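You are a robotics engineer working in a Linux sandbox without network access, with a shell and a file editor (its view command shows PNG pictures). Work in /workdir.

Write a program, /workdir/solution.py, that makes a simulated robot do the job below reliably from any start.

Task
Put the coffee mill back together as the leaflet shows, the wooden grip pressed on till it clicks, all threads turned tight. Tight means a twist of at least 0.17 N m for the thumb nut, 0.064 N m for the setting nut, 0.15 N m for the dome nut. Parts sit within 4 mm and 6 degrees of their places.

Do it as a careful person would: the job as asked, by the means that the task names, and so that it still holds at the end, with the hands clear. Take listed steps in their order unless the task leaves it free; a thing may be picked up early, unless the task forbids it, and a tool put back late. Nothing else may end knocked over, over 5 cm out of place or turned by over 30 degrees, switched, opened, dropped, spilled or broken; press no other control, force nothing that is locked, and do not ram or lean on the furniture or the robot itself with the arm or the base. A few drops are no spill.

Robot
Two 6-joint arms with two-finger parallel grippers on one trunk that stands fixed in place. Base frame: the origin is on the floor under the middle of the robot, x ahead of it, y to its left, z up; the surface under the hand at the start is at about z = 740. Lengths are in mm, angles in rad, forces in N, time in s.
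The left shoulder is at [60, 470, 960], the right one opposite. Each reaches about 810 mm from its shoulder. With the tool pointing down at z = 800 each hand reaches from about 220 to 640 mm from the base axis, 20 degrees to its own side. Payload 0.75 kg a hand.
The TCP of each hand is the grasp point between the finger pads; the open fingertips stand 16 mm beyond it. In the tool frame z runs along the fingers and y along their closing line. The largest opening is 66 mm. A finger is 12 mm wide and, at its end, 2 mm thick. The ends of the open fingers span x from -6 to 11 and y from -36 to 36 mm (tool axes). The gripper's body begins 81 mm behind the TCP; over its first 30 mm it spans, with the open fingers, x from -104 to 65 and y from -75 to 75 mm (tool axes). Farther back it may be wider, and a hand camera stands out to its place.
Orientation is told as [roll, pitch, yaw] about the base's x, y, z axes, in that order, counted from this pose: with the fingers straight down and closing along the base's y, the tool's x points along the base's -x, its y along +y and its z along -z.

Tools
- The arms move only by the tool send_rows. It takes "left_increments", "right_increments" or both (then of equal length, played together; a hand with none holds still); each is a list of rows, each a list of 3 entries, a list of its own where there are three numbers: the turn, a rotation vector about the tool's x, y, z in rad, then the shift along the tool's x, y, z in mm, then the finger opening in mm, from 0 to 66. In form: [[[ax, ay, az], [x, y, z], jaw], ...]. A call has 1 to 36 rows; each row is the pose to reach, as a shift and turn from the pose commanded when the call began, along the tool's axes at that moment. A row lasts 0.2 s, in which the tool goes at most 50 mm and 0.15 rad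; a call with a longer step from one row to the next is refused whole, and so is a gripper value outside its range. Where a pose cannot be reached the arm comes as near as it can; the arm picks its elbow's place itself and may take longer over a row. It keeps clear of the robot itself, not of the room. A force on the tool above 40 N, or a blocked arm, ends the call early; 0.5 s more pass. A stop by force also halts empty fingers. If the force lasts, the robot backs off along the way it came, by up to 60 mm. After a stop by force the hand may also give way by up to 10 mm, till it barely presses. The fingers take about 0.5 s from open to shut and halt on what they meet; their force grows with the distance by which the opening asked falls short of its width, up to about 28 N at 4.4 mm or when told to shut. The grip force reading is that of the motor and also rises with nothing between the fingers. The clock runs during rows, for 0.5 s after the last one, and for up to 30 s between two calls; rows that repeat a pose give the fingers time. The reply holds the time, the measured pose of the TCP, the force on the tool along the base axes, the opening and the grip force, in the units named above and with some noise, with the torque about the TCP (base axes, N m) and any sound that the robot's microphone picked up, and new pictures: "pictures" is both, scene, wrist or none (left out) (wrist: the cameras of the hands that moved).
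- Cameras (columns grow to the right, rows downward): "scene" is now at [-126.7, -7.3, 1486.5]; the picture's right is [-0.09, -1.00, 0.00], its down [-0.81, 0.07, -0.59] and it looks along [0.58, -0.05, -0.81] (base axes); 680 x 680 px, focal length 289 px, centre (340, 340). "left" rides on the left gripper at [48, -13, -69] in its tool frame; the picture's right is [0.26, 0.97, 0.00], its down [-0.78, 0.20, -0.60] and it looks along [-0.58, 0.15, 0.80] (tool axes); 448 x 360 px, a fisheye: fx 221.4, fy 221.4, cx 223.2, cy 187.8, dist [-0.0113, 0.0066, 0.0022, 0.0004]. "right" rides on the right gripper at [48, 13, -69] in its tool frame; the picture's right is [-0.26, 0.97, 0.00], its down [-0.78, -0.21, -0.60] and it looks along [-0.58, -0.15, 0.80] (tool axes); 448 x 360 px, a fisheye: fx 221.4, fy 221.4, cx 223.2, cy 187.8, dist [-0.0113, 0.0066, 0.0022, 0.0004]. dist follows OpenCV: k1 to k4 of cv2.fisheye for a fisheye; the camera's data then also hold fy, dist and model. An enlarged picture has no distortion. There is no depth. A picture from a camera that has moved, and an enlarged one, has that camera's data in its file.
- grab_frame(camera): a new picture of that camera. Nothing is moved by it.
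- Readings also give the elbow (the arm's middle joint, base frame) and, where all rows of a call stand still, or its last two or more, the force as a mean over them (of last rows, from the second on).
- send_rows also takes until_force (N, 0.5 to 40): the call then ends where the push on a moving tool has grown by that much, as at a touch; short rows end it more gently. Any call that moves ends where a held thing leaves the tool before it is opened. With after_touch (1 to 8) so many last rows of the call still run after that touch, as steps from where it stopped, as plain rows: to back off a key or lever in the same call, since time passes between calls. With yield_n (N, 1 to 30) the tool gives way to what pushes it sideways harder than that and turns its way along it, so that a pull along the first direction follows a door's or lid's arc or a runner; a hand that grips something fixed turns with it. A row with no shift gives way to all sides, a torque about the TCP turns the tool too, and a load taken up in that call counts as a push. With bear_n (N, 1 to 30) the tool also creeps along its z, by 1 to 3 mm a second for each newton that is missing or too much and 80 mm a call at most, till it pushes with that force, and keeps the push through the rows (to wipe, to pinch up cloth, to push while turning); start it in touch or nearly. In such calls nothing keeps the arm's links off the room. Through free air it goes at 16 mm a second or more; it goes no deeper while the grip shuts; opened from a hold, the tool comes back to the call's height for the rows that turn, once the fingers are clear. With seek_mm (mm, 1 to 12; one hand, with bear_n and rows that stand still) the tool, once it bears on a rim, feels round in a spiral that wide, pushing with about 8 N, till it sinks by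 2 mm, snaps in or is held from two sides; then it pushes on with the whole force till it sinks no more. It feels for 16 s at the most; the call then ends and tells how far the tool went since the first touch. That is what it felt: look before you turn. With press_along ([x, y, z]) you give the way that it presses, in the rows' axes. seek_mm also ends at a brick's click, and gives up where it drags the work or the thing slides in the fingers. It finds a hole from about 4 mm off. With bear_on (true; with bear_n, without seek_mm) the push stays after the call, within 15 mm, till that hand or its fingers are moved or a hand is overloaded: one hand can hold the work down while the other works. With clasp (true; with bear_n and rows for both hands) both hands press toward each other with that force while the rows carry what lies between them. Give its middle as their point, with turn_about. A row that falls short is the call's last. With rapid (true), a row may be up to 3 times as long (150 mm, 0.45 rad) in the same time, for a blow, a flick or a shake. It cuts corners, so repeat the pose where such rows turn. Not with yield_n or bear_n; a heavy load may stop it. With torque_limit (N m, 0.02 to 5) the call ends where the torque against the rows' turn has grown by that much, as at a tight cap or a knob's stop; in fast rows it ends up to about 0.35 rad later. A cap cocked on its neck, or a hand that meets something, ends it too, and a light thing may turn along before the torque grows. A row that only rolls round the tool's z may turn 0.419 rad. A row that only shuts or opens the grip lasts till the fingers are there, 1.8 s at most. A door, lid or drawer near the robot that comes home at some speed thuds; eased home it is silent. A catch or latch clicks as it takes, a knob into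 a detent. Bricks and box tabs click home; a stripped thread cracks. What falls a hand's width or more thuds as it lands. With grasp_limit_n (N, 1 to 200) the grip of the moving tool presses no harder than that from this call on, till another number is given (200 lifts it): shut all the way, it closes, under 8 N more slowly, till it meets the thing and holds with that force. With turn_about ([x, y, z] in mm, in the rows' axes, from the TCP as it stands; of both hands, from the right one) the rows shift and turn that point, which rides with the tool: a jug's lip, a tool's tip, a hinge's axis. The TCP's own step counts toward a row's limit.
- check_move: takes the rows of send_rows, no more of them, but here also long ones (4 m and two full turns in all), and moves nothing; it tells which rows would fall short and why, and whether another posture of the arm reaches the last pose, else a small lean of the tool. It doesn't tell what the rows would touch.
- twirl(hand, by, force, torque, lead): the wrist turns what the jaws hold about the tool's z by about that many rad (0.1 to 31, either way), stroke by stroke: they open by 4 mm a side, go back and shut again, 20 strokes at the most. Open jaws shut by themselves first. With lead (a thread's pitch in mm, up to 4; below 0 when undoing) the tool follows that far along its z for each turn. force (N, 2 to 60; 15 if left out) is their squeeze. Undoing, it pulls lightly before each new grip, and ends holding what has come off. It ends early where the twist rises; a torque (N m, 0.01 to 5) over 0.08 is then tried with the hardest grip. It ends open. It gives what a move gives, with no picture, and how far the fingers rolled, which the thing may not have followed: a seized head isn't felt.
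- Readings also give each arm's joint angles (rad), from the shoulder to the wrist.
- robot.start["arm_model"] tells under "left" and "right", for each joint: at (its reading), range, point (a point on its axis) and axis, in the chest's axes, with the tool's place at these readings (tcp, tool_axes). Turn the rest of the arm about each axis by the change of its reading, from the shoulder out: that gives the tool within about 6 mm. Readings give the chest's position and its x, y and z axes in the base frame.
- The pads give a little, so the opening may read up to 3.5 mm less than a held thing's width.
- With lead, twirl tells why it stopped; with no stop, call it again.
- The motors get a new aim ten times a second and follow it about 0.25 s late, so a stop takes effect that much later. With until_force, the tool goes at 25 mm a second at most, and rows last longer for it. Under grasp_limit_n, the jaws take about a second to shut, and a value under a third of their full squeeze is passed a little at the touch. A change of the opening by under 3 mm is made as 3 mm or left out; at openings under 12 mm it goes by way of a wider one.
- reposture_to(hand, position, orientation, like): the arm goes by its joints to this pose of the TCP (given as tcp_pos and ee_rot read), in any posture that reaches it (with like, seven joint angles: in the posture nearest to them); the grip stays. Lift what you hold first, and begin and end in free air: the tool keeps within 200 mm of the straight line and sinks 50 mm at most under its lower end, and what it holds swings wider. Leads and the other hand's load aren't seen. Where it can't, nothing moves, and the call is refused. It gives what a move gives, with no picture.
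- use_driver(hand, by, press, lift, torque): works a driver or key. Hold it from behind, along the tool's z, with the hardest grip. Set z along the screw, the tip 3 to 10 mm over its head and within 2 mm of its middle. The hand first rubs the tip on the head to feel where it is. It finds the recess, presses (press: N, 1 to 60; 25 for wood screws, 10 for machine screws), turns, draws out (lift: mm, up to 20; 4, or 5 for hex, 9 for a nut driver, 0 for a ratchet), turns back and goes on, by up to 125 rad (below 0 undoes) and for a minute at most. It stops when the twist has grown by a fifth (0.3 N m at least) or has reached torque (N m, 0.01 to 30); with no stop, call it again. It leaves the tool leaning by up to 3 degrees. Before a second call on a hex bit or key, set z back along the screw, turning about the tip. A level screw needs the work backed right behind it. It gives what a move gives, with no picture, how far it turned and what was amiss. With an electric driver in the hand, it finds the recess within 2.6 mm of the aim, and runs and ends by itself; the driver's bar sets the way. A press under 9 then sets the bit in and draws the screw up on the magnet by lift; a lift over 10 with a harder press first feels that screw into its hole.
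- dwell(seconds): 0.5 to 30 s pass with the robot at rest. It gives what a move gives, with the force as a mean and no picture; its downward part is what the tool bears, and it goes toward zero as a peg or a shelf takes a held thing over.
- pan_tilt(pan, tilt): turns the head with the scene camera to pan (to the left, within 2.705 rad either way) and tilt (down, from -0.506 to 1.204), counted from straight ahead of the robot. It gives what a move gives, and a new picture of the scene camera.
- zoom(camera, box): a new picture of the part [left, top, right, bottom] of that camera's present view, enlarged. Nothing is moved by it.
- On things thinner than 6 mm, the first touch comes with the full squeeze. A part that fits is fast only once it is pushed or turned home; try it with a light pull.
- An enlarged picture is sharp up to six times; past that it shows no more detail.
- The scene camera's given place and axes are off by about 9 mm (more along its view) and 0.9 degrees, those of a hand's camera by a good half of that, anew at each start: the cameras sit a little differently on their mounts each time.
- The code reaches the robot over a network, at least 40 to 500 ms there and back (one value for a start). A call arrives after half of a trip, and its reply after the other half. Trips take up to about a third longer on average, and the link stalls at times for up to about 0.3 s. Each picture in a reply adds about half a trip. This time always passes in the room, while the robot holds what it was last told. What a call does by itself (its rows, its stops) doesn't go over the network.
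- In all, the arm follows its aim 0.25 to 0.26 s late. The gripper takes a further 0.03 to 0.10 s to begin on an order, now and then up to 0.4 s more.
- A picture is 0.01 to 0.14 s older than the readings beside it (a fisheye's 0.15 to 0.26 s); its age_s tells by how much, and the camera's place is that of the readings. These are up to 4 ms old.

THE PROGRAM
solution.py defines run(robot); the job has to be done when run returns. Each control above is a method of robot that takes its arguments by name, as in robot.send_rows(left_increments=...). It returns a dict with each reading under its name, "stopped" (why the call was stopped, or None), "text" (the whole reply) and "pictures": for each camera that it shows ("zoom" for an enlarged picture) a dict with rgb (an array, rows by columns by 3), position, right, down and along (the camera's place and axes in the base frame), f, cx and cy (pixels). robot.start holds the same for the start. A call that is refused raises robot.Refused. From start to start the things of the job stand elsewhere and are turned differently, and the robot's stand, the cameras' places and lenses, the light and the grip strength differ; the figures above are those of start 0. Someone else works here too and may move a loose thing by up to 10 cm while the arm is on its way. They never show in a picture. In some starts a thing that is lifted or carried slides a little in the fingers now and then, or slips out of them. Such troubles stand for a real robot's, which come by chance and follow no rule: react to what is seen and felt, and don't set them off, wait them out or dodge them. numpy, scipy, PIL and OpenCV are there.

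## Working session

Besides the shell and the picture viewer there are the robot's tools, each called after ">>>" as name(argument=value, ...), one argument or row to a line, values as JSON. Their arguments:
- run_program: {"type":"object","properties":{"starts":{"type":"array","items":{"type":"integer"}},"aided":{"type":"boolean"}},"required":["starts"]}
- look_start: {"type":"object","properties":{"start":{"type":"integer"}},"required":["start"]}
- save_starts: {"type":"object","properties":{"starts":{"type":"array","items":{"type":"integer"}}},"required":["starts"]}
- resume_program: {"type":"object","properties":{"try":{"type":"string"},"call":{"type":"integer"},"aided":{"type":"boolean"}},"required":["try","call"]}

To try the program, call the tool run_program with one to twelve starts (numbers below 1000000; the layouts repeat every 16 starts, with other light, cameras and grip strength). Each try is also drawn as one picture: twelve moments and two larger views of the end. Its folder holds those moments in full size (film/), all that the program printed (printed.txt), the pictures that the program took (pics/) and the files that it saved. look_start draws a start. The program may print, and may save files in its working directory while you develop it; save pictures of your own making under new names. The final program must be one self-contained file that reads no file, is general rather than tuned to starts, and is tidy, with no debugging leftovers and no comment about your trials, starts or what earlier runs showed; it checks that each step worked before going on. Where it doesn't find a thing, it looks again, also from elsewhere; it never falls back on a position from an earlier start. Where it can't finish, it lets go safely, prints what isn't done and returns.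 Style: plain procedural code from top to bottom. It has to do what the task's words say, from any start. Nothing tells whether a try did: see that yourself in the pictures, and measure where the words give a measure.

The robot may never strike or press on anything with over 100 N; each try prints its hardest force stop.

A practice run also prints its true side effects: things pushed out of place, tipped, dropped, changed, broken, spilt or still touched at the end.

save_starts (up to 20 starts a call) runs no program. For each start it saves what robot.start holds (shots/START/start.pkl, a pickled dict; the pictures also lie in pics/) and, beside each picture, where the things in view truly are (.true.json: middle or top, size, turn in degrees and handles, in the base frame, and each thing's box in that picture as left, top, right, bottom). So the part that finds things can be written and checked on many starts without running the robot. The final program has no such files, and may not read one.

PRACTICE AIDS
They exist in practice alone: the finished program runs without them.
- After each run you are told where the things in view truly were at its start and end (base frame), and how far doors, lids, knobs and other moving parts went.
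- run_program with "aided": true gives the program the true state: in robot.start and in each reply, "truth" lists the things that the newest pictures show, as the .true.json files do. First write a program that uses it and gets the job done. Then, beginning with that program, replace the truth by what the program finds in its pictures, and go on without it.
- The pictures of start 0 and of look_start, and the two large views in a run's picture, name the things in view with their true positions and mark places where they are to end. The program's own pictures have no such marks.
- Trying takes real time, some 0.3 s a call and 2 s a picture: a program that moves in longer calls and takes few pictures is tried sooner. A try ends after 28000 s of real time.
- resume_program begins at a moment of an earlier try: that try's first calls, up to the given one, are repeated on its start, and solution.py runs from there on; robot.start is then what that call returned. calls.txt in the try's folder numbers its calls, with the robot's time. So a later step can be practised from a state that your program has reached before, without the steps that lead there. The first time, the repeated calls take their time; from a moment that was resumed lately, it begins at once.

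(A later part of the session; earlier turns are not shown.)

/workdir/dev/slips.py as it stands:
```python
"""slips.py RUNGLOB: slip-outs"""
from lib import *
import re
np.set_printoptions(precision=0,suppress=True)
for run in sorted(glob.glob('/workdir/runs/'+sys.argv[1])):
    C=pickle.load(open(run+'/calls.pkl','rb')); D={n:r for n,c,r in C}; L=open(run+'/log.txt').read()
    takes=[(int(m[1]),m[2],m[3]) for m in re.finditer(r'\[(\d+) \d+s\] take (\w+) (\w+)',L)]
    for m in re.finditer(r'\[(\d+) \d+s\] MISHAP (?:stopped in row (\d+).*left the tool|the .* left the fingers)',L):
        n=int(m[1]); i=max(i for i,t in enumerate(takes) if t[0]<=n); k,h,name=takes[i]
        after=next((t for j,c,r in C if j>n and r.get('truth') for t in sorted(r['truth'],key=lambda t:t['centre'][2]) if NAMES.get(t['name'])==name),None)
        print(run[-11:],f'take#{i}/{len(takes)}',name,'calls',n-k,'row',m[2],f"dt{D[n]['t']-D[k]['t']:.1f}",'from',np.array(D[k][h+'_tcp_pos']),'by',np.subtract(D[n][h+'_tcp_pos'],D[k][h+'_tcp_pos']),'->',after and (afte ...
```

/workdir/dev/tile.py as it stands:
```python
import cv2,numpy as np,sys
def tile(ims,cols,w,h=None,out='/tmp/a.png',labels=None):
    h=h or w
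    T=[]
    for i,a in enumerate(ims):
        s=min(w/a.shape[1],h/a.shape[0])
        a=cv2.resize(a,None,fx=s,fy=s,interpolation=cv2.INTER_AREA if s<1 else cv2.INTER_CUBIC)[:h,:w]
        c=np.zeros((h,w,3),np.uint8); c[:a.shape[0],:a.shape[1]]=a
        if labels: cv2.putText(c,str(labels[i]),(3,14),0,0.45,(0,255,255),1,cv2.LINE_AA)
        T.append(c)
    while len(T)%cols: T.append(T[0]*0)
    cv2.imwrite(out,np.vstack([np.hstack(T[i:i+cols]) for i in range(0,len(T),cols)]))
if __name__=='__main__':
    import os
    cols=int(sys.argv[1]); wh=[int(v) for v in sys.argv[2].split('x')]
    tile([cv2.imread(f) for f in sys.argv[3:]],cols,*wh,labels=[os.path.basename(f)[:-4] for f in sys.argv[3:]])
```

```bash
cd /workdir && cat src/8_job.py; cat src/9_dev.py
```

```text
# ---------------------------------------------------------------- the leaflet's steps

BESIDE = [(0, 0), (.9, 0), (-.9, 0), (0, .9), (0, -.9), (1.1, 1.1), (-1.1, -1.1), (1.1, -1.1), (-1.1, 1.1)]
TRAY_IN_HAND = flat(-50, 0, 12)  # as far as the tray goes into the case with the fingers on it
TRAY_TILTS = (35, 43)


def tilts_for(name):
    return {'dome': (0, 0), 'tray': TRAY_TILTS}.get(name, ANY_TILT)


def bring_case():
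    """Clears a place near the robot and stands the case there, with its front toward the right arm."""
    fixed = cKDTree(np.vstack([dots_of(name)[:, :2] for name in ('rest 2', 'bridge', 'crank')]))
    spots = [flat(262, y, TABLE, 90) for y in range(0, 50, 8)]
    WORK['spot'] = max(spots, key=lambda spot: min(40, fixed.query(dots_of('case', spot)[:, :2])[0].min()))
    WORK['reserved'] = [dots_of(name, WORK['spot'] @ SEATS[name]) for name in ('case', 'board')]
    for name in sorted(SEATS, key=lambda name: name == 'tray'):
        goal = WORK['spot'] @ (TRAY_IN_HAND if name == 'tray' else SEATS[name])
        if name not in ('case', 'bridge', 'crank') and in_the_way(name, THINGS[name]):
            put_aside(name, goal, tilts_for(name))
    WORK['reserved'] = []
    hand, end = grasp('case', WORK['spot'])
    start, others = THINGS['case'], cKDTree(obstacles('case'))
    shifts = [step for step in grid(range(-120, 1, 8), span(48, 8), [0])
              if norm((start[:3, 3] + step - SHOULDERS[hand])[:2]) < 672]
    nearer = max(shifts, key=lambda step: min(15, others.query(dots_of('case')[::5] + step)[0].min()) - norm(step) / 20)
    move(hand, frame(nearer + [0, 0, 20]) @ tool(hand))  # at full stretch the arm is too weak to lift it
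    for _ in range(2):
        learn_lag(hand)
        move(hand, raised(tool(hand), 25))
    learn_lag(hand)
    set_down(hand, end)


def entry_of(name, yaw):
    """The pose in which a part meets what it goes onto."""
    host, _, height, _ = ENTRIES[kind_of(name)]
    seat = raised(seat_of(name, yaw), height)
    if host == 'crank':
        return frame(apply(THINGS[host], [0, -80.2, 21]), aligned(seat, THINGS[host][:3, 2])[:3, :3])
    if host != 'case':
        seat[:2, 3] = apply(THINGS[host], [0, 0, DOTS[host][:, 2].max()])[:2]
    return aligned(seat)


def slip_down(hand, pose, depth, point):
    """Lets a threaded part sink along its rod; where it catches on a shoulder, lifts it a little and tries beside."""
    for x, y in BESIDE:
        beside = frame([x, y, 0]) @ pose
        if x or y:
            caught = tool(hand)[2, 3] - pose[2, 3]
            press(hand, 0)
            move(hand, raised(beside, caught + 9), 5)
            move(hand, raised(beside, caught + 5), 5, settle=False)
        if glide(hand, beside, depth, point, 2):
            return True
    return False


def take_aim(hand, name, yaw):
    """Brings the held part over the mill, looks at both, and gives the tool's pose in which they meet."""
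    arm, (host, hover, height, _) = ARMS[hand], ENTRIES[kind_of(name)]
    entry = entry_of(name, yaw)
    pose, marks = raised(entry, hover - height) @ arm['grip'], [entry[:3, 3]]
    rods = [host] if 'bridge' in BUILT else []
    if name == 'bridge':
        marks, rods = [*marks, *marks, *apply(THINGS['case'], [(0, -50, 143), (0, 50, 143)])], ['case', 'spindle']
    travel(hand, pose if name == 'board' else vantage(hand, pose, np.array(marks)), 30)
    learn_lag(hand)
    locate_load(hand)
    if name != 'board':
        locate_mill(hand_view(hand, entry[:3, 3] - [0, 0, 15], 50), rods)
    return entry_of(name, yaw) @ arm['grip']


def lower_on(hand, name, yaw):
    """Lowers the held part onto the mill as far as it goes freely."""
    host, hover, height, last = ENTRIES[kind_of(name)]
    for x, y in BESIDE[:1] + BESIDE:
        pose = frame([x, y, 0]) @ take_aim(hand, name, yaw)
        point = inv(ARMS[hand]['grip'])[:3, 3]
        move_exactly(hand, raised(pose, hover - height - 4))
        move(hand, raised(pose, 11), 6, settle=False)
        if glide(hand, pose, min(4, height - last), point, force=3):
            if name == 'bridge':  # on the spindle now, it has yet to meet the studs
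                slip_down(hand, pose, 25, point)
                pose[:2, 3] += seat_of(name)[:2, 3] - apply(pose, point)[:2]
            if slip_down(hand, pose, height - last, point):
                return
        press(hand, 0)
        move(hand, raised(pose, hover - height))
    raise Mishap(f'the {name} does not go onto the {host}')


def put_on(name):
    """Fetches a part and lowers it onto the mill. Gives the hand, which still holds it."""
    hand, end = grasp(name, raised(seat_of(name), ENTRIES[kind_of(name)][3]), tilts_for(name))
    move(hand, raised(tool(hand), 40), 10)
    if name == 'dome':  # with the wrist wound back for a first stroke
        end = end @ flat(yaw=np.degrees(angles_for(hand, end @ ARMS[hand]['grip'])[5] + 2.3))
    lower_on(hand, name, yaw_of(end))
    return hand


def check_seated(hand, name, lowest, highest):
    """Looks, from several sides if need be, whether a part that was let go sits within these heights over its seat."""
    BUILT.append(name)
    place, yaw = tool(hand), yaw_of(THINGS[name])
    shifts = grid(span(2.5, .5), span(2.5, .5), np.arange(lowest, highest + .1, .5))
    for aside in ([0, 0, 0], [-20, 0, -20], [0, 30, -20], [0, -30, -20]):
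        if any(aside):
            ARMS[hand]['jaw'] = 66
            travel(hand, place @ frame(aside))
        THINGS[name] = seat_of(name, yaw)
        seen = locate_mill(hand_view(hand, dots_of(name).mean(0), 65), [name], shifts)[name]
        if seen['score'] > .5 and lowest - 2 < (inv(seat_of(name)) @ seen['pose'])[2, 3] < highest + 2:
            return
    BUILT.remove(name)
    WORK['strays'].append(name)
    raise Mishap(f'the {name} does not sit in its place')


def add(name):
    hand = put_on(name)
    let_go(hand, max(50, ENTRIES[name][2] + 20))
    check_seated(hand, name, 0, 7 * (name == 'grip'))


def add_board():
    """The held board hides the studs, so the hand looks at them beforehand, from where it will be."""
    hand, grip, _, end = way_for('board', seat_of('board'), ANY_TILT)
    park(other(hand))
    ARMS[hand]['jaw'] = 66
    travel(hand, raised(end, ENTRIES['board'][1]) @ grip @ frame([0, 0, -20]))
    locate_mill(hand_view(hand))
    locate_mill(hand_view(hand, THINGS['case'][:3, 3] + [0, 0, 115], 70))
    add('board')


def add_tray():
    hand, _ = grasp('tray', THINGS['case'] @ TRAY_IN_HAND, TRAY_TILTS)
    arm = ARMS[hand]
    move(hand, raised(tool(hand), 40), 10)
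    travel(hand, THINGS['case'] @ flat(-145, 0, 30) @ arm['grip'], 30)
    learn_lag(hand)
    locate_load(hand)
    locate_mill(hand_view(hand))
    for x in (-135, -124, -108, -80, -50):
        move_exactly(hand, aligned(THINGS['case']) @ flat(x + 50) @ TRAY_IN_HAND @ arm['grip'], 5)
    let_go(hand, 0)
    BUILT.append('tray')
    THINGS['tray'] = seat_of('tray') @ flat(-37.5)
    move(hand, frame(-45 * THINGS['case'][:3, 0]) @ tool(hand))


def shut_tray():
    """Pushes the tray home by its knob, swaying it so that its front plate finds the slot."""
    hand, knob = 'right', aim([-58.5, 0, 18.5], 0, 43) @ frame([-3, 0, -9])
    for _ in range(5):
        travel(hand, THINGS['case'] @ aim([-112, 0, 85], 0, 15))
        short = -(inv(seat_of('tray')) @ THINGS['tray'])[0, 3]
        shifts = grid(np.arange(short - 58, short + 4, .7), span(5, 1), [0]) @ THINGS['case'][:3, :3].T
        seen = locate_mill(hand_view(hand, apply(THINGS['case'], [-70, 0, 35]), 65), ['tray'], shifts)['tray']
        start, short = THINGS['tray'] @ knob, -(inv(seat_of('tray')) @ THINGS['tray'])[0, 3]
        if seen['score'] < .5:
            continue
        if short < 1.8:
            return
        ARMS[hand]['jaw'] = 32
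        move(hand, frame(THINGS['case'][:3, :3] @ [-25, 0, 15]) @ start, 12)
        move_exactly(hand, start, 6)
        set_jaw(hand, 0)
        home = seat_of('tray') @ knob
        ways = [[-min(short, 9), 0, 0]] + [[x, 2.5 * (-1) ** i, 0] for i, x in enumerate(np.linspace(-6, 2, 7))]
        for way in ways + [[3, 0, 0]]:
            move(hand, frame(THINGS['case'][:3, :3] @ way) @ home, 4, settle=False)
        press(hand, 0)
        set_jaw(hand, 60)
        THINGS['tray'] = seat_of('tray')
        move(hand, frame(THINGS['case'][:3, :3] @ [-35, 0, 15]) @ home)
    raise Mishap('the tray does not shut')


def nut_grip(hand, name):
    """The tool's pose upright over a nut, with the fingers on two flats and the wrist wound back as far as it goes."""
    flats = FLATS[kind_of(name)]
    poses = [aim(apply(THINGS[name], [0, 0, 7]) + [0, 0, 11.5], yaw)
             for yaw in all_round(flats, yaw_of(THINGS[name]) + 180 / flats - 90)]
    return min(poses, key=lambda pose: abs(angles_for(hand, pose)[5] + 2.3))


def locate_nut(hand, name):
    locate_mill(hand_view(hand, THINGS[name][:3, 3], 45), [name], grid(span(2.5, .5), span(2.5, .5), span(4, .5)))
    return (inv(seat_of(name)) @ THINGS[name])[2, 3]


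def reach_nut(hand, name):
    """Sets the open fingers round a nut on the mill."""
    park(other(hand))
    ARMS[hand]['jaw'] = GRIPS[kind_of(name)][0][1] + 9
    travel(hand, raised(nut_grip(hand, name), 40))
    locate_nut(hand, name)
    move_exactly(hand, raised(nut_grip(hand, name), 22))
    glide(hand, nut_grip(hand, name), -1, [0, 0, 10], 2)


def centre_camera(hand, name):
    """Looks at a nut from two opposite sides, to find just where the wrist's axis lies in the picture."""
    places = []
    for angle in (np.pi, -np.pi):
        roll(hand, angle)
        locate_nut(hand, name)
        places.append(apply(THINGS[name], [0, 0, 8]))
    ARMS[hand]['mount'] = frame((places[0] - places[1]) @ tool(hand)[:3, :3] * [.5, .5, 0]) @ ARMS[hand]['mount']


def grip_nut(hand, name):
    """Grips the nut between the fingers anew, for the next stroke. Gives its height above its seat."""
    width = GRIPS[kind_of(name)][0][1]
    press(hand, 0)
    set_jaw(hand, width + 9)
    roll(hand, angles_for(hand, nut_grip(hand, name))[5] - joints(hand)[5])
    height = locate_nut(hand, name)
    pose = nut_grip(hand, name)
    if (np.abs(change_to(pose, tool(hand))[:5]) > [4, 4, 2, .035, .035]).any():
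        move_exactly(hand, raised(pose, 7))
        glide(hand, pose, -.7, [0, 0, 10])
    roll(hand, angles_for(hand, pose)[5] - joints(hand)[5])
    trim(hand, pose)
    if abs(set_jaw(hand, 0) - width + 1) > 3:
        raise Mishap(f'the fingers did not close on the {name} nut as they should')
    return height


def turn_nut(hand, name, angle, rate=.4, **options):
    before = joints(hand)[5]
    stopped = roll(hand, min(angle, HIGHEST[5] - before), rate, **options)
    THINGS[name] = THINGS[name] @ flat(yaw=np.degrees(before - joints(hand)[5]))
    return stopped


def leave_nut(hand, name):
    press(hand, 0)
    set_jaw(hand, GRIPS[kind_of(name)][0][1] + 9)
    move(hand, raised(tool(hand), 45), 10)


def run_down(name, force):
    """Turns a nut down its thread till it meets its seat. The push keeps what it goes onto from turning along."""
    hand = 'left'
    reach_nut(hand, name)
    centre_camera(hand, name)
    for _ in range(16):
        height = grip_nut(hand, name)
        press(hand, force)
        if height < .5 or turn_nut(hand, name, 5.2, torque_limit=.06) and height < 2:
            return leave_nut(hand, name)
    raise Mishap(f'the {name} nut does not run down its thread')


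def tighten(name, torque, force):
    """Turns a nut on till it has twice stopped the wrist with the torque, pushing harder with each new grip."""
    hand = 'left'
    reach_nut(hand, name)
    for more in range(8):
        grip_nut(hand, name)
        for angle, rate, limit in ((5.2, .2, .05), (1.4, .04, torque), (1.4, .04, torque)):
            press(hand, force + more)
            if not turn_nut(hand, name, angle, rate, torque_limit=limit):
                break
        else:
            return leave_nut(hand, name)
    raise Mishap(f'the {name} nut does not come tight')


def add_nut(name):
    hand = put_on(name)
    if name == 'dome':  # it stands on the very tip of the spindle till its thread has caught
        press(hand, 4)
        roll(hand, HIGHEST[5] - joints(hand)[5], .25)
    let_go(hand, 60)
    check_seated(hand, name, 4, 8)


def reach_crank(grip):
    """Brings the right hand level to the crank's end, to a pose given in the crank's frame."""
    park('left')
    ARMS['right']['jaw'] = 66
    travel('right', aligned(THINGS['crank']) @ flat(0, -55) @ grip)
    crank = aligned(locate_crank('right'))
    move_exactly('right', crank @ flat(0, -38) @ grip)
    ARMS['right']['barring'] = True
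    move_exactly('right', crank @ grip)
    trim('right', crank @ grip)


def leave_crank():
    ARMS['right']['barring'] = False
    set_jaw('right', 66)
    move('right', tool('right') @ frame([0, 0, -55]))


def bring_crank_round():
    """Turns the spindle on by the dome nut till the crank points at the right arm."""
    for _ in range(6):
        survey()
        angle = np.radians((yaw_of(THINGS['crank']) - yaw_of(WORK['spot'] @ SEATS['crank']) + 14) % 360 - 14)
        if angle < .25:
            return
        reach_nut('left', 'dome')
        for share in [1] if angle < 4.4 else [.5, .5]:
            grip_nut('left', 'dome')
            press('left', 4)
            turn_nut('left', 'dome', share * (angle - .05))
        leave_nut('left', 'dome')
    raise Mishap('the crank does not turn with the dome nut')


def tighten_dome():
    """The right hand's fingers stand on both sides of the crank meanwhile, so that the spindle can't turn."""
    bring_crank_round()
    reach_crank(aim([0, -70, 7], 90, 80))
    set_jaw('right', 20)
    tighten('dome', .18, 6)
    leave_crank()


def add_grip():
    bring_crank_round()
    add('grip')


def click_grip_home():
    """Squeezes grip and crank together, since a push from above would lever the spindle over."""
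    reach_crank(aim([0, -80.2, 22], 90, 90) @ flat(yaw=90) @ frame([-2.5, 0, -6]))
    set_jaw('right', 0)
    clicked = 'snap' in ROBOT['now']['text']
    leave_crank()
    locate_crank('right')
    if not clicked:
        raise Mishap('the grip did not click')


def get_ready():
    for hand in ARMS:
        anchor(hand)
    calibrate(find_all())


STEPS = [('finding the parts', get_ready), ('case', bring_case), ('top board', add_board), ('tray', add_tray),
         ('shutting the tray', shut_tray), ('burr ring', add, 'ring'), ('spindle', add, 'spindle'),
         ('hopper', add, 'hopper'), ('bridge', add, 'bridge'), ('first thumb nut', add_nut, 'thumb'),
         ('running it down', run_down, 'thumb', 8), ('second thumb nut', add_nut, 'thumb 2'),
         ('running it down', run_down, 'thumb 2', 8), ('tightening the second thumb nut', tighten, 'thumb 2', .2, 10),
         ('tightening the first thumb nut', tighten, 'thumb', .2, 10), ('spacer', add, 'spacer'),
         ('setting nut', add_nut, 'setting'), ('running it down', run_down, 'setting', 10),
         ('tightening the setting nut', tighten, 'setting', .066, 15), ('crank', add, 'crank'),
         ('collar', add, 'collar'), ('dome nut', add_nut, 'dome'), ('running it down', run_down, 'dome', 7),
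         ('tightening the dome nut', tighten_dome), ('wooden grip', add_grip), ('pressing the grip on', click_grip_home),
         ('clearing the hands', park, *ARMS)]


def recover():
    """After a mishap, empties and parks both hands and finds the mill and the parts that went astray."""
    for hand, arm in ARMS.items():
        if lost_load(hand):
            THINGS[arm['held']] = flat(*tool(hand)[:2, 3], TABLE)
            WORK['strays'].append(arm['held'])
            arm['held'] = None
        if arm['barring']:
            leave_crank()
        press(hand, 0)
        if arm['held']:
            set_down(hand, arm['origin'])
        set_jaw(hand, max(arm['jaw'], reading(hand, 'width') + 9, 30))
    park(*ARMS)
    for hand in ARMS:
        anchor(hand)
    if 'board' in BUILT:
        survey()
    while WORK['strays']:
        find_again(WORK['strays'][-1])
        WORK['strays'].pop()


def succeeds(action, *arguments):
    try:
        action(*arguments)
    except Mishap as mishap:
        print(f'Setback: {mishap}.')
        return False
    return True


def attempt(step, arguments):
    """Tries a step a few times, and tells whether it was done. Either way the hands end empty."""
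    for _ in range(4):
        if succeeds(step, *arguments):
            return True
        if not any(succeeds(recover) for _ in range(3)):
            break
    return False


def run(robot):
    ROBOT.update(link=robot, now=robot.start)
    for number, (_, step, *arguments) in enumerate(STEPS):
        if not attempt(step, arguments):
            print('Not done: ' + ', '.join(title for title, *_ in STEPS[number:]) + '.')
            return
    print('The mill is together.')

# ================================================================ development hook
import time as _time, pickle as _pickle, base64 as _b64, traceback as _tb, resource as _res
np.set_printoptions(precision=1, suppress=True, linewidth=220)
cv2.setNumThreads(1)
_N = {'mill case': 'case', 'grounds tray': 'tray', 'top board': 'board', 'burr ring': 'ring', 'burr spindle': 'spindle', 'red hopper': 'hopper', 'iron bridge': 'bridge', 'white spacer': 'spacer', 'mill crank': 'crank', 'brass collar': 'collar', 'thumb nut': 'thumb', 'setting nut': 'setting', 'dome nut': 'dome', 'wooden grip': 'grip'}
_D = dict(n=0, truth=[], log=[], view=None, fit=None, pic=None)
_G = globals()
def _p(*a): print(f"[{_D['n']} {ROBOT['now'].get('t', 0):.0f}s]", *a, file=_D['f'], flush=True)
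def _wrap(name):
    def deco(f):
        if name in _G:
            old = _G[name]; _G[name] = lambda *a, **k: f(old, *a, **k)
    return deco
def _desc(T): return f"{T[:3,3]} az{(np.degrees(np.arctan2(T[1,1],T[0,1]))+90)%360-180:.0f}/t{-np.degrees(np.arcsin(T[2,0])):.0f}"
def _err(name, pose=None):
    pose = THINGS[name] if pose is None else pose; k = kind_of(name); V = SHAPES[k]['corners']
    c = apply(pose, (V.min(0) + V.max(0)) / 2); T = [t for t in _D['truth'] if _N.get(t['name']) == k]
    if not T: return f'{name} {pose[:3,3]} y{yaw_of(pose):.1f} t{tilt_of(pose):.1f}'
    t = min(T, key=lambda t: norm(c - t['centre'])); m = 360 / {**SYMMETRY, **FLATS}.get(k, 1e9)
    return f"{name} {pose[:3,3]} y{yaw_of(pose):.0f} ERR{c - t['centre']} dy{(yaw_of(pose) - t['yaw'] - 90 + m / 2) % m - m / 2:.1f} t{tilt_of(pose):.1f}/{t.get('tilt')}"
@_wrap('call')
def _(old, control, **k):
    r = old(control, **k); _D['n'] += 1
    if r.get('pictures'): _D['truth'] = r.get('truth') or []
    _D['log'].append((_D['n'], control, {'k': list(k)} | {a: b for a, b in r.items() if a not in ('pictures', 'text') and (a != 'truth' or r.get('pictures'))}))
    news = [l for l in r['text'].split('\n') if l and not l.startswith(('left', 'right', 'chest', 'head', 't:', 'stops so', 'picture')) or 'reach' in l]
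    if news and control not in ('zoom', 'grab_frame', 'pan_tilt') or r.get('stopped'): _p('NEWS', control, str(news)[:300])
    return r
@_wrap('fit')
def _(old, views, pieces, *a):
    old(views, pieces, *a); _D['fit'] = views, pieces
def _draw(tag, which=-1):
    if not _D['fit']: return
    views, pieces = _D['fit']; view = views[which]
    keep = {k: v for k, v in view.items() if k in ('f', 'centre', 'dist', 'size')}
    names = {id(s): k for k, s in SHAPES.items()}; names.update({id(FINGERS[s]): f'F{s}' for s in FINGERS}); names.update({id(FINGERTIPS[s]): f'T{s}' for s in FINGERS})
    pk = lambda shapes: [(names[id(s)], o) for s, o in shapes]
    _pickle.dump(dict(keep, n=view.get('n'), rig=view['rig']['pose'], mount=view['mount'], screens=pk(view['screens']), truth=_D['truth'], before=_D.get('before'),
                      pieces=[dict(t, shapes=pk(t['shapes'])) for t in view.get('shows', pieces)]), open(f"v{_D['n']:04d}_{tag.replace(' ', '')}.pkl", 'wb'))
def _state():
    strip = lambda v: {k: x for k, x in v.items() if k in ('f', 'centre', 'dist', 'size', 'mount')}
    return _pickle.dumps(dict(THINGS=THINGS, BUILT=BUILT, WORK=WORK, n=_D['n'], ARMS={h: {k: strip(v) if k == 'lens' else v for k, v in a.items()} for h, a in ARMS.items()},
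                              SCENE={k: strip(v) if k == 'view' else v for k, v in SCENE.items()}, now={k: v for k, v in ROBOT['now'].items() if k.startswith(('left', 'right'))}))
@_wrap('view_of')
def _(old, *a):
    _D['before'] = _state(); return dict(old(*a), n=_D['n'])
@_wrap('search')
def _(old, views, name, *a):
    r = old(views, name, *a); _p('search', name, f'{r[0]:.2f}', None if r[1] is None else _err(name, r[1])); return r
@_wrap('find_mount')
def _(old, hand):
    try: old(hand)
    finally: _p('mount', hand, change_to(ARMS[hand]['mount'], np.eye(4)) * [1, 1, 1, 57, 57, 57], f"{_D['fit'][0][0]['rig']['score']:.2f}"); _draw('mount', 0)
@_wrap('place_view')
def _(old, hand, view):
    r = old(hand, view); g = view['rig']; _p('place_view', hand, r, f"{g['score']:.2f}/{g['seen']}", change_to(g['pose'], g['guess']) * [1, 1, 1, 57, 57, 57]); _draw('cal'); return r
@_wrap('solve_errors')
def _(old, hand, views):
    old(hand, views); _D['res' + hand] = np.array([change_to(v['rig']['pose'], true_pose(hand, v['joints'])) * [1, 1, 1, 57, 57, 57] for v in views])
@_wrap('calibrate')
def _(old, views):
    old(views)
    for h in ARMS: _p('errors', h, np.degrees(ARMS[h]['errors'][:6]), ARMS[h]['errors'][6:], 'rms', (_D['res' + h] ** 2).mean(0) ** .5 * [1, 1, 1, 10, 10, 10], len(_D['res' + h]))
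    _draw('scene', 1)
    if _D['truth']: call('grab_frame', camera='scene')
    for n in THINGS: _p('  ', _err(n))
@_wrap('locate')
def _(old, hand, name, *a):
    before = THINGS[name]; r = old(hand, name, *a); t = _D['fit'][1][0]
    _p('locate', hand, r, f"{t['score']:.2f}/{t['seen']}", 'moved', change_to(t['pose'], before)[:3], _err(name, t['pose'])); _draw('loc_' + name); return r
@_wrap('locate_load')
def _(old, hand):
    arm = ARMS[hand]; name = arm['held']
    try: return old(hand)
    finally:
        t = _D['fit'][1][0]; _p('load', f"{t['score']:.2f}/{t['seen']}", change_to(t['pose'], frame([3, 0, 9])) * [1, 1, 1, 57, 57, 57], _err(name, tool(hand) @ inv(arm['grip']))); _draw('load_' + name)
@_wrap('locate_mill')
def _(old, view, *a, **k):
    before = THINGS['case']; r = None
    try: r = old(view, *a, **k); return r
    finally:
        _p('mill', change_to(THINGS['case'], before) * [1, 1, 1, 57, 57, 57], ' '.join(f"{n[:3]} {t['score']:.2f}/{t['seen']}" for n, t in r.items()) if r else _D['fit'][1][0]['score']); _draw('mill')
        for n in dict.fromkeys(['case', *(['spindle'] if 'spindle' in BUILT else []), *BUILT[-1:], *(a[0] if a else [])]): _p('   .', _err(n))
@_wrap('take')
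def _(old, hand, name, grip, width):
    try: old(hand, name, grip, width)
    finally: _p('take', hand, name, _desc(tool(hand)), 'miss', change_to(inv(THINGS[name] @ grip) @ tool(hand), np.eye(4)) * [1, 1, 1, 57, 57, 57], 'w', reading(hand, 'width'))
@_wrap('let_go')
def _(old, hand, *a):
    _p('let_go', _desc(tool(hand)), 'w', reading(hand, 'width')); old(hand, *a)
@_wrap('send')
def _(old, hand, *a, **k):
    r = old(hand, *a, **k); _D['log'][-1][2].update(hand=hand, cmd=ARMS[hand]['command'].copy(), q=joints(hand)); return r
@_wrap('grip_nut')
def _(old, hand, name, *a):
    r = old(hand, name, *a); _p('grip_nut', f'h={r:.2f}', 'miss', change_to(tool(hand), nut_grip(hand, name)) * [1, 1, 1, 57, 57, 57], 'w', reading(hand, 'width')); return r
@_wrap('turn_nut')
def _(old, hand, name, *a, **k):
    T = tool(hand); r = old(hand, name, *a, **k); _p('turn', r, f'q6 {joints(hand)[5]:.2f}', tool(hand)[:3, 3] - T[:3, 3], 'Mz', reading(hand, 'moment')[2], 'Fz', reading(hand, 'force')[2], 'w', reading(hand, 'width')); return r
@_wrap('twist')
def _(old, hand):
    r = old(hand); _p('twist', f'{r:.3f}', [e[2][hand + '_moment'][2] for e in _D['log'][-4:]]); return r
@_wrap('centre_camera')
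def _(old, hand, *a):
    m = ARMS[hand]['mount']; old(hand, *a); _p('centre', (ARMS[hand]['mount'] - m)[:3, 3])
@_wrap('locate_crank')
def _(old, hand, *a):
    try: return old(hand, *a)
    finally: t = _D['fit'][1][0]; _p('crank', f"{t['score']:.2f}/{t['seen']}", change_to(t['pose'], t['guess']) * [1, 1, 1, 57, 57, 57], _err('crank', t['pose'])); _draw('crank')
@_wrap('vantage')
def _(old, hand, pose, marks):
    r = old(hand, pose, marks); _p('vantage', (r - pose)[:3, 3], _desc(r)); return r
@_wrap('put_aside')
def _(old, name, *a):
    _p('put_aside', name); old(name, *a)
@_wrap('shift')
def _(old, hand, *a, **k):
    old(hand, *a, **k)
    if 'trace' in _D: _D['trace'].append((tool(hand), reading(hand, 'force')[2]))
@_wrap('glide')
def _(old, hand, pose, depth, point, *a, **k):
    _D['trace'] = [(tool(hand), reading(hand, 'force')[2])]; r = None
    try: r = old(hand, pose, depth, point, *a, **k); return r
    finally:
        E = np.array([np.r_[apply(T, point) - apply(pose, point), f] for T, f in _D.pop('trace')])[-14:].T
        _p('glide', r, depth, *(['\n     x', E[0], '\n     y', E[1], '\n     z', E[2], '\n     F', E[3]] if not r else ['at0', E[:3, np.abs(E[2]).argmin()], 'end', E[:, -1]]))
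_oi = Mishap.__init__
def _mi(self, *a):
    _oi(self, *a); _p('MISHAP', *a); _D['mis'] = _D.get('mis', 0) + 1
    if _D['mis'] > 6: raise RuntimeError(a)
Mishap.__init__ = _mi
def _step(i, title, f):
    def g(*a):
        _D.setdefault(f's{i}', None) or _D.update({f's{i}': open(f'state{i}.pkl', 'wb').write(_state())}); _p(f'======== step {i} {title} cpu {_time.process_time():.0f}'); return f(*a)
    return g
_run = run
def run(robot):
    _D['f'] = open('log.txt', 'w'); ROBOT.update(link=robot, now=robot.start)
    STEPS[:] = [(t, _step(i, t, f), *a) for i, (t, f, *a) in enumerate(STEPS)][_FIRST:_LAST + 1]
    if _STATE:
        S = _pickle.loads(_b64.b64decode(_STATE)); THINGS.update(S['THINGS']); BUILT[:] = S['BUILT']; WORK.update(S['WORK']); SCENE.update(S['SCENE']); _D['n'] = S['n']
        for h in ARMS: ARMS[h].update(S['ARMS'][h])
        for k, v in S['now'].items(): robot.start.setdefault(k, v)
    try: _G.get('_main', _run)(robot)
    except Exception: print(_tb.format_exc()[-100 if _D.get('mis', 0) > 6 else -700:])
    _pickle.dump(_D['log'], open('calls.pkl', 'wb')); open(f'state{_LAST + 1}.pkl', 'wb').write(_state())
    print('calls', _D['n'], 'cpu', round(_time.process_time()), 'MB', _res.getrusage(0).ru_maxrss // 1024)
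```

```bash
cd /workdir && ls runs | tail -20; grep -h " crank 0\.\|MISHAP" runs/048_start{19,27,28,30}/log.txt | cut -c1-220; cat dev/ov.py; cat dev/ed.py; cat mk.py; nproc; free -g; df -h /workdir | tail -1
```

```text
044_start9
045_start0
045_start1
045_start4
045_start5
045_start7
045_start9
046_start1
046_start4
046_start5
046_start9
047_start9
048_start18
048_start19
048_start22
048_start24
048_start26
048_start27
048_start28
048_start30
[8 10s] search crank 0.83 crank [ 418.9 -142.2  750. ] y28 ERR[-6.8 -4.  -0.5] dy-0.2 t0.0/0
[1273 1755s] MISHAP the crank does not sit in its place
[1284 1768s] search crank 0.56 crank [413.4 -90.  740. ] y-138 ERR[-6.  -2.  -0.5] dy-0.7 t0.0/0
[1383 1885s] MISHAP the crank does not sit in its place
[1394 1898s] search crank 0.84 crank [326.5 -81.5 740. ] y-30 ERR[-6.2 -0.5 -0.5] dy-0.0 t0.0/0
[1721 2352s] crank 0.53/272 [ 6.4 -3.  -5.  -1.4  0.1 -1.2] crank [281.7   1.5 892.7] y30 ERR[-1.5 -4.5 -1.1] dy-0.7 t0.6/0
[1811 2489s] MISHAP the crank is not where it was
[1811 2489s] crank 0.40/388 [ 2.2 11.9 -1.1 -0.1 -0.7  0.6] crank [280.8  14.3 890.4] y27 ERR[-3.5  8.6 -3.7] dy0.8 t6.9/0
[1821 2510s] crank 0.58/341 [ 5.9 -4.2 -2.3 -0.4 -1.2 -1.3] crank [283.    0.4 893. ] y25 ERR[-2.  -5.3 -0. ] dy-1.3 t2.0/0
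[1829 2527s] crank 0.57/350 [ 5.8 -5.  -2.  -0.5 -0.8 -1.6] crank [282.9  -0.4 893.3] y24 ERR[-1.2 -6.1  0.2] dy-1.6 t1.6/0
[8 10s] search crank 0.69 crank [ 373.5 -144.2  750. ] y23 ERR[-13.9   3.8  -0.5] dy0.4 t0.0/0
[98 169s] MISHAP stopped in row 6 (right hand): the held thing left the tool; the commanded pose is now the measured one
[123 210s] MISHAP stopped in row 10 (right hand): the held thing left the tool; the commanded pose is now the measured one
[1622 2320s] crank 0.56/254 [-0.8  0.1 -3.7 -1.6  0.9 -0.2] crank [248.9  22.7 889.7] y32 ERR[-5.4 -0.4 -3.9] dy-0.3 t1.5/0
[1722 2470s] crank 0.53/334 [-3.   0.8 -2.2 -0.1 -0.2  0.3] crank [249.1  22.8 891.5] y26 ERR[-6.1 -1.5 -3.1] dy0.8 t10.1/0
[1730 2488s] crank 0.52/344 [-2.1 -1.5 -2.   0.7 -0.   0.5] crank [250.1  20.5 891.7] y26 ERR[-5.  -3.8 -3.5] dy0.9 t10.4/0
[8 10s] search crank 0.85 crank [ 445.8 -115.5  750. ] y-6 ERR[ 5.7 -0.5 -0.5] dy-1.0 t0.0/0
[1179 1728s] MISHAP the collar does not sit in the fingers as it should
[1501 2215s] crank 0.57/276 [ 2.6 -2.4 -4.6 -0.3 -0.5 -0.4] crank [258.    6.7 892.5] y34 ERR[ 1.6 -6.1 -2. ] dy-0.5 t0.5/0
[1591 2359s] MISHAP the crank is not where it was
[1591 2359s] crank 0.49/326 [-1.4 -0.8 -2.3 -0.4 -1.4 -0.2] crank [259.2   8.7 892. ] y29 ERR[ 0.9 -5.7 -2.7] dy-0.9 t11.2/0
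[1601 2381s] MISHAP the crank is not where it was
[1601 2381s] crank 0.46/258 [ 0.  -0.3 -2.4 -0.8 -0.1 -1.8] crank [257.2   9.8 892.3] y27 ERR[-1.  -4.1 -0.7] dy-2.6 t1.4/0
[1611 2403s] crank 0.53/292 [ 0.3 -0.4 -2.8 -1.1 -0.7 -0.8] crank [257.4   9.6 891.9] y28 ERR[-0.3 -3.8 -0.8] dy-1.6 t1.9/0
[1620 2422s] MISHAP the crank is not where it was
[1620 2422s] crank 0.50/300 [-0.6  0.9 -2.6 -0.1 -0.6 -0.6] crank [256.5  11.  892.1] y29 ERR[-1.  -2.6 -1.1] dy-1.5 t1.8/0
[1630 2444s] crank 0.55/267 [-0.2 -1.9 -2.1 -0.9 -0.4 -0.9] crank [257.1   8.3 891.7] y28 ERR[-0.7 -5.2 -0.9] dy-1.9 t1.8/0
[1640 2464s] crank 0.59/302 [-0.  -1.9 -2.  -0.1  0.1 -0.7] crank [257.3   8.3 891.8] y28 ERR[-0.4 -5.3 -1.5] dy-1.7 t1.2/1
[1640 2464s] MISHAP the grip did not click
[8 12s] search crank 0.78 crank [431.8 -94.4 750. ] y-3 ERR[-16.4   7.4  -0.5] dy-0.2 t0.0/0
[205 378s] MISHAP stopped in row 6 (right hand): the held thing left the tool; the commanded pose is now the measured one
[1581 2537s] MISHAP the crank is not where it was
[1581 2537s] crank 0.49/253 [ 3.7 -4.3 -5.6 -0.5 -0.  -1. ] crank [274.2  12.8 889.6] y34 ERR[-1.8 -4.7 -5. ] dy-0.7 t0.7/0
[1594 2569s] MISHAP the crank is not where it was
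[1594 2569s] crank 0.48/259 [ 3.2 -4.5 -4.9 -0.4  0.7 -0.9] crank [274.3  12.7 889.4] y34 ERR[-1.6 -4.8 -5.4] dy-0.7 t0.6/0
[1607 2601s] MISHAP the crank is not where it was
[1607 2601s] crank 0.47/259 [ 2.1 -3.2 -4.4 -0.2  0.1 -0.8] crank [273.5  13.9 889.5] y34 ERR[-2.5 -3.6 -5.2] dy-0.6 t0.8/0
[1620 2634s] crank 0.59/251 [ 1.8 -2.9 -3.4 -1.1 -0.  -0.7] crank [273.4  14.3 890.3] y34 ERR[-2.6 -3.  -3.7] dy-0.7 t0.9/0
[1682 2736s] MISHAP the grip is nowhere to be seen
[1702 2764s] MISHAP the grip is nowhere to be seen
[1722 2792s] MISHAP the grip is nowhere to be seen
"""ov.py run_glob pattern... : overlays of the saved fits -> /tmp/a.png"""
exec(open('/workdir/dev/lib.py').read())
import os
sys.path.insert(0,'/workdir/dev')
from tile import tile
MESH={**SHAPES,**{f'F{s}':FINGERS[s] for s in FINGERS},**{f'T{s}':FINGERTIPS[s] for s in FINGERS}}
PN={}
def load(f):
    d=pickle.load(open(f,'rb')); un=lambda L:[(MESH[k],o) for k,o in L]
    R=os.path.dirname(f)
    if R not in PN:
        N=[n for n,c,r in pickle.load(open(R+'/calls.pkl','rb')) if c in('zoom','grab_frame','pan_tilt')]
        PN[R]=dict(zip(N[::-1],sorted(glob.glob(R+'/pics/*.png'),key=lambda a:-int(os.path.basename(a).split('_')[0]))))
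    png=PN[R][d['n']]
    pic=dict(rgb=cv2.imread(png)[:,:,::-1].copy(),f=d['f'],cx=d['centre'][0]+.5,cy=d['centre'][1]+.5,dist=d['dist'])
    return view_of(pic,piece(d['rig']),d['mount'],un(d['screens'])),[dict(t,shapes=un(t['shapes'])) for t in d['pieces']],d
def restore(d):
    S=pickle.loads(d['before']); THINGS.clear(); THINGS.update(S['THINGS']); BUILT[:]=S['BUILT']; WORK.update(S['WORK']); SCENE.update(S['SCENE']); ROBOT['now']=S['now']
    for h in ARMS: ARMS[h].update(S['ARMS'][h])
if __name__=='__main__':
    F=[f for a in sys.argv[1:] if ':' in a for f in sorted(glob.glob('/workdir/runs/%s/v*%s*.pkl'%tuple(a.split(':'))))]
    ims=[]
    for f in F:
        v,P,d=load(f); ims.append(drawn(v,P) if 'raw' not in sys.argv else (255*(v['rgb'][:,:,::-1]/255.)**.7).astype('uint8'))
    print(ims[0].shape,len(F)); n=len(F); tile(ims,min(n,3) if n<7 else 4,448 if n<7 else 380,labels=[f.split('/')[-2][:3]+'/'+f.split('start')[1][:-4] for f in F])
def sub(p,*pairs):
    p='/workdir/src/'+p; s=open(p).read()
    for a,b in zip(pairs[::2],pairs[1::2]):
        assert s.count(a)==1,(p,a,s.count(a)); s=s.replace(a,b)
    open(p,'w').write(s)
def fn(p,name,text):
    """replace a top-level function"""
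    import re
    p='/workdir/src/'+p; s=open(p).read(); a=s.index('def '+name+'('); m=re.search(r'\n\n\n|\n\n?$',s[a:]); b=a+m.start()
    open(p,'w').write(s[:a]+text.strip('\n')+s[b:] if text.strip() else s[:a]+s[b:].lstrip('\n'))
#!/usr/bin/env python3
"""mk.py final | mk.py [last] [run first] [extra.py]"""
import sys,glob,base64,pickle,py_compile
src=''.join(open(f).read() for f in sorted(glob.glob('/workdir/src/[0-8]*.py')))
A=[a for a in sys.argv[1:] if not a.endswith('.py')]
if A[:1]!=['final']:
    last=int(A[0]) if A else 99; first=0; st=''
    if len(A)>1:
        first=int(A[2]); raw=open(f'/workdir/runs/{A[1]}/state{first}.pkl','rb').read(); st=base64.b64encode(raw).decode(); print('resume',A[1],'call',pickle.loads(raw)['n'])
    src+=open('/workdir/src/9_dev.py').read()+f'_FIRST,_LAST,_STATE={first},{last},"{st}"\n'+''.join(open(a).read() for a in sys.argv[1:] if a.endswith('.py'))
open('/workdir/solution.py','w').write(src); py_compile.compile('/workdir/solution.py',doraise=True); print(len(src.split('\n')),'lines')
2
               total        used        free      shared  buff/cache   available
Mem:               3           0           3           0           0           3
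Swap:              0           0           0
/dev/vda        252G  3.5G   78G   5% /
```

```bash
cd /workdir && python3 dev/ov.py 048_start19:1811_crank 048_start19:1821_crank 048_start28:1591_crank 048_start28:1601_crank 048_start30:1581_crank 048_start27:1730_crank; cat dev/lib.py
```

```text
(448, 448, 3) 6
import glob,pickle,time,sys
for _f in sorted(glob.glob('/workdir/src/[0-8]*.py')): exec(compile(open(_f).read(),_f,'exec'))
np.set_printoptions(precision=2,suppress=True,linewidth=200)
NAMES={'mill case':'case','grounds tray':'tray','top board':'board','burr ring':'ring','burr spindle':'spindle','red hopper':'hopper','iron bridge':'bridge','white spacer':'spacer','mill crank':'crank','brass collar':'collar','thumb nut':'thumb','setting nut':'setting','dome nut':'dome','wooden grip':'grip'}
def from_truth(truth):
    B={}
    for t in truth:
        if t['name'] not in NAMES: continue
        k=NAMES[t['name']]; T=flat(*t['centre'][:2],t['foot_top_z'][0],t['yaw']+90)
        if k=='crank': T=T@flat(0,39,0)
        B[k+' 2' if k in B else k]=T
    return B
def drawn(view,pieces,scale=1,gamma=.7):
    im=cv2.resize((255*(view['rgb'][:,:,::-1]/255.)**gamma).astype('uint8'),None,fx=scale,fy=scale,interpolation=cv2.INTER_CUBIC)
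    for i,(P,_) in enumerate(outline(view,pieces,4)):
        for u in (pixel(view,P)+.5)*scale-.5: im[int(round(u[1])),int(round(u[0]))]=[(0,255,0),(255,255,0),(255,0,255),(0,255,255)][i%4]
    return im
def state(run,n):
    S=pickle.load(open(f'/workdir/runs/{run}/state{n}.pkl','rb')); THINGS.clear(); THINGS.update(S['THINGS']); BUILT[:]=S['BUILT']; WORK.update(S['WORK']); SCENE.update(S['SCENE']); ROBOT['now']=S['now']
    for h in ARMS: ARMS[h].update(S['ARMS'][h])
```

View /tmp/a.png

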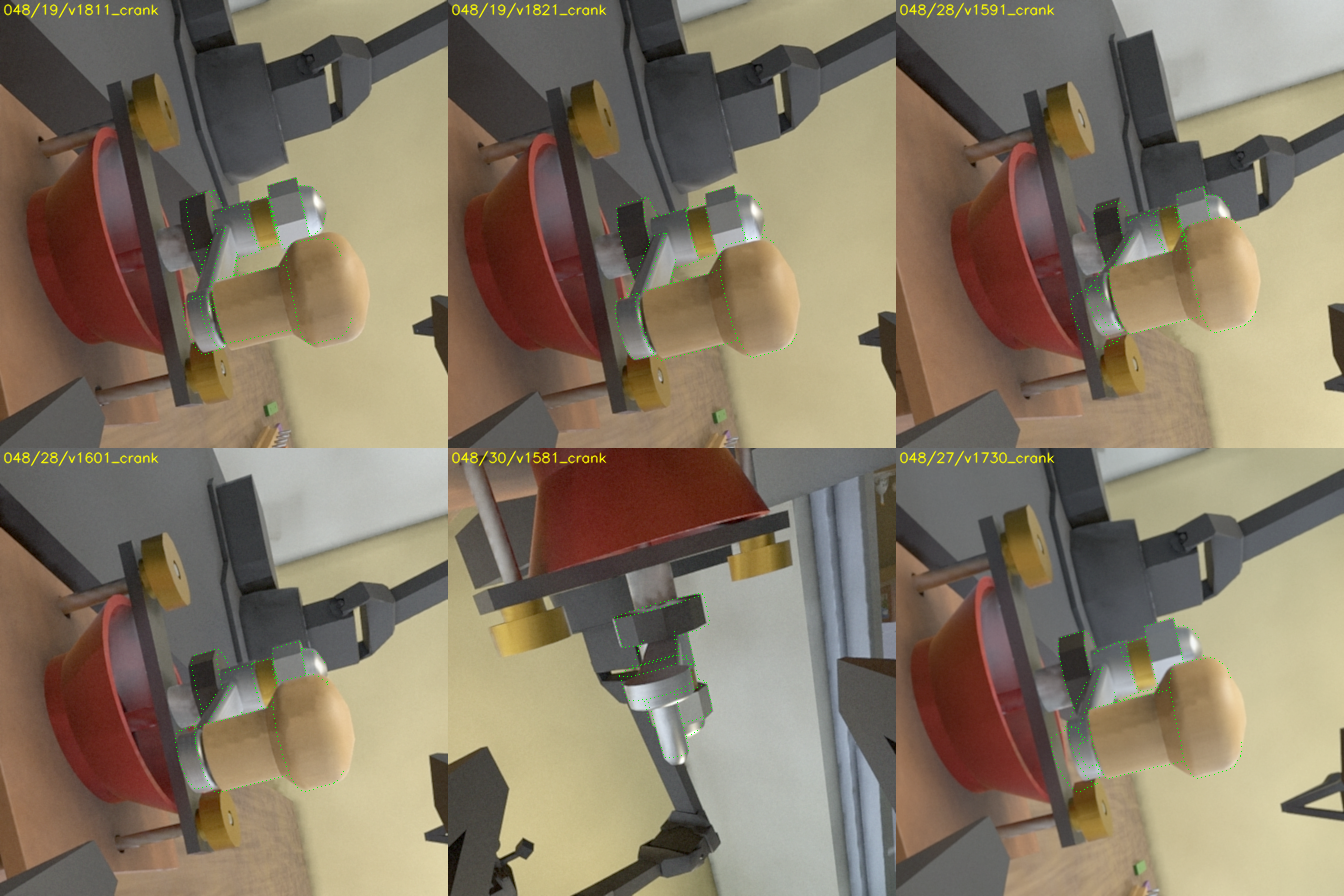

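```bash
cd /workdir && grep -A3 "locate [a-z]* False" runs/04[4-8]*/log.txt | cut -c6-230 | head -40; cd dev; python3 slips.py '048*' | cut -c1-200| head -30; grep -h "======== step 2[56]" ../runs/048_start{19,27}/log.txt; grep "========" ../runs/048_start27/log.txt | awk '{printf "%s%s:%s  ", $1,$2,$5}'
```

```text
045_start0/log.txt:[248 405s] locate right False 0.09/397 moved [-5.4  1.6 -0.2] ring [ 533.2 -169.8  740.8] y-1 ERR[57.2 -4.8  1.1] dy0.0 t0.0/0
045_start0/log.txt-[252 410s] search ring 0.94 ring [ 481.6 -156.6  740. ] y0 ERR[5.6 8.4 0.3] dy-0.0 t0.0/0
045_start0/log.txt-[254 416s] locate right True 0.97/389 moved [ 0.6 -0.6  0. ] ring [ 482.2 -157.2  740. ] y0 ERR[6.2 7.8 0.4] dy-0.0 t0.0/0
045_start0/log.txt-[261 424s] glide True -1 at0 [ 0.  -0.4  0.7] end [ 0.  -0.4  0.7  1.2]

045_start1/log.txt:[57 99s] locate left False 0.14/550 moved [-1.1 -7.1  1.1] tray [436.6  13.7 741.1] y-6 ERR[ 38.  -79.2   0.7] dy-7.2 t0.0/0
045_start1/log.txt-[61 104s] search tray 0.93 tray [402.8  91.6 740. ] y1 ERR[ 4.2 -1.4 -0.4] dy0.2 t0.0/0
045_start1/log.txt-[64 116s] locate left True 0.84/475 moved [0.4 0.6 1.6] tray [403.2  92.2 741.6] y1 ERR[ 4.6 -0.9  1.2] dy0.3 t0.0/0
045_start1/log.txt-[70 123s] glide True -1 at0 [-0.7  0.3  1.3] end [-1.2  1.1 -1.7  1.5]

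045_start1/log.txt:[116 217s] locate left False 0.46/195 moved [ 9.8 -3.2  2.6] board [716.5 136.5 752.4] y25 ERR[14.5 -5.5  2.1] dy-0.4 t0.0/0
045_start1/log.txt-[120 224s] search board 0.97 board [706.5 139.7 750. ] y25 ERR[ 4.5 -2.3 -0.3] dy-0.1 t0.0/0
045_start1/log.txt:[122 232s] locate left False 0.43/191 moved [10.3 -2.5  2.7] board [716.8 137.2 752.7] y25 ERR[14.8 -4.8  2.4] dy0.1 t0.0/0
045_start1/log.txt-[126 239s] search board 0.96 board [706.5 139.7 750. ] y25 ERR[ 4.5 -2.3 -0.3] dy-0.1 t0.0/0
045_start1/log.txt:[128 247s] locate left False 0.45/195 moved [ 9.1 -3.4  3.1] board [715.6 136.4 753.1] y25 ERR[13.6 -5.6  2.8] dy-0.4 t0.0/0
045_start1/log.txt-[132 254s] search board 0.96 board [706.5 139.7 750. ] y25 ERR[ 4.5 -2.3 -0.3] dy-0.1 t0.0/0
045_start1/log.txt:[134 263s] locate left False 0.46/196 moved [ 9.9 -3.1  3.3] board [716.5 136.7 753.3] y25 ERR[14.5 -5.3  3. ] dy-0.3 t0.0/0
045_start1/log.txt-[138 269s] search board 0.96 board [706.5 139.7 750. ] y25 ERR[ 4.5 -2.3 -0.3] dy-0.1 t0.0/0
045_start1/log.txt-[140 278s] locate left True 0.52/179 moved [ 4.1 -5.8  2.5] board [710.6 133.9 752.5] y25 ERR[ 8.6 -8.1  2.3] dy-0.3 t0.0/0
045_start1/log.txt-[140 278s] put_aside board

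046_start4/log.txt:[485 737s] locate left False 0.00/192 moved [0. 0. 0.] thumb [547.  230.  741.5] y-7 ERR[-71.  46.   2.] dy14.3 t0.0/0
046_start4/log.txt-[489 742s] search thumb 0.84 thumb [619.5 181.2 740. ] y0 ERR[ 1.5 -2.8  0.5] dy-9.0 t0.0/0
046_start4/log.txt-[492 753s] locate left True 0.91/175 moved [-0.1  1.8  1. ] thumb [619.4 183.  741. ] y9 ERR[ 1.4 -1.   1.4] dy-0.2 t0.0/0
046_start4/log.txt-[498 761s] glide True -1.2 at0 [-1.6  1.3 -0. ] end [-1.6  1.3 -0.   2.2]

046_start4/log.txt:[603 950s] locate left False 0.00/193 moved [0. 0. 0.] thumb 2 [448.  257.7 740. ] y-2 ERR[54.  82.7  0.5] dy2.6 t0.0/0
046_start4/log.txt-[607 955s] search thumb 2 0.81 thumb 2 [395.3 174.2 740. ] y-1 ERR[ 1.3 -0.8  0.5] dy3.6 t0.0/0
046_start4/log.txt-[609 960s] locate left True 0.97/193 moved [ 0.6 -0.7  1.3] thumb 2 [395.9 173.5 741.3] y-5 ERR[ 1.9 -1.5  1.8] dy-0.4 t0.0/0
046_start4/log.txt-[618 971s] glide True -1.2 at0 [-0.1 -0.2  0.8] end [-0.1 -0.2  0.8  1.6]

046_start4/log.txt:[1096 1779s] locate right False 0.00/0 moved [0. 0. 0.] setting [252.   27.5 750. ] y82 ERR[   1.     0.6 -140. ] dy-0.5 t1.1/3
046_start4/log.txt-[1100 1785s] search setting 0.00 None
046_start4/log.txt-[1100 1785s] search setting 0.17 setting [707.  107.2 740. ] y-1 ERR[ 454.    83.2 -150. ] dy-9.6 t0.0/3
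046_start4/log.txt-[1103 1785s] search setting 0.15 setting [200.8  68.8 740. ] y-0 ERR[ -53.2   45.8 -149. ] dy-8.0 t0.0/4

046_start5/log.txt:[1194 1680s] locate left False 0.00/0 moved [0. 0. 0.] setting [276.1  27.6 750. ] y82 ERR[  -0.9   -2.4 -140. ] dy1.0 t0.4/0
046_start5/log.txt-[1198 1686s] search setting 0.00 None
046_start5/log.txt-[1198 1686s] search setting 0.17 setting [672.7  92.7 740. ] y1 ERR[ 395.7   62.7 -150. ] dy-8.3 t0.0/0
046_start5/log.txt-[1201 1686s] search setting 0.11 setting [196.3 107.7 740. ] y0 ERR[ -80.7   77.7 -150. ] dy-8.5 t0.0/0
048_start22 take#0/5 case calls 6 row None dt22.8 from [ 646. -102.  833.] by [-341.   93.   12.] -> ([308.0, 33.0, 812.0], 0)
048_start24 take#12/13 crank calls 3 row 8 dt6.1 from [ 447. -187.  764.] by [  1.   2. 182.] -> ([491.0, -203.0, 754.0], 4)
048_start27 take#1/18 case calls 4 row 6 dt9.1 from [568. -65. 841.] by [-43.  25.  70.] -> ([567.0, -41.0, 812.0], 0)
048_start27 take#2/18 case calls 5 row 10 dt11.0 from [516. -34. 839.] by [-94.  13.  60.] -> ([466.0, -21.0, 812.0], 0)
048_start30 take#3/16 tray calls 2 row 6 dt3.6 from [465.  34. 770.] by [ 0. -1. 35.] -> ([496.0, 37.0, 757.0], 0)
[1809 2480s] ======== step 25 pressing the grip on cpu 60
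[1819 2502s] ======== step 25 pressing the grip on cpu 61
[1829 2527s] ======== step 26 clearing the hands cpu 61
[1720 2464s] ======== step 25 pressing the grip on cpu 60
[1730 2488s] ======== step 26 clearing the hands cpu 60
[00s]:0  [5597s]:1  [108182s]:1  [133222s]:1  [166272s]:2  [245373s]:3  [280444s]:4  [299481s]:5  [344541s]:6  [390600s]:7  [448681s]:8  [506748s]:9  [542798s]:10  [6861007s]:11  [7311068s]:12  [8741272s]:13  [9131330s]:14  [9491372s]:15  [10061437s]:16  [10581501s]:17  [12471770s]:18  [13001856s]:19  [13531928s]:20  [13981987s]:21  [14322043s]:22  [15402202s]:23  [16692387s]:24  [17202464s]:25  [17302488s]:26  
```

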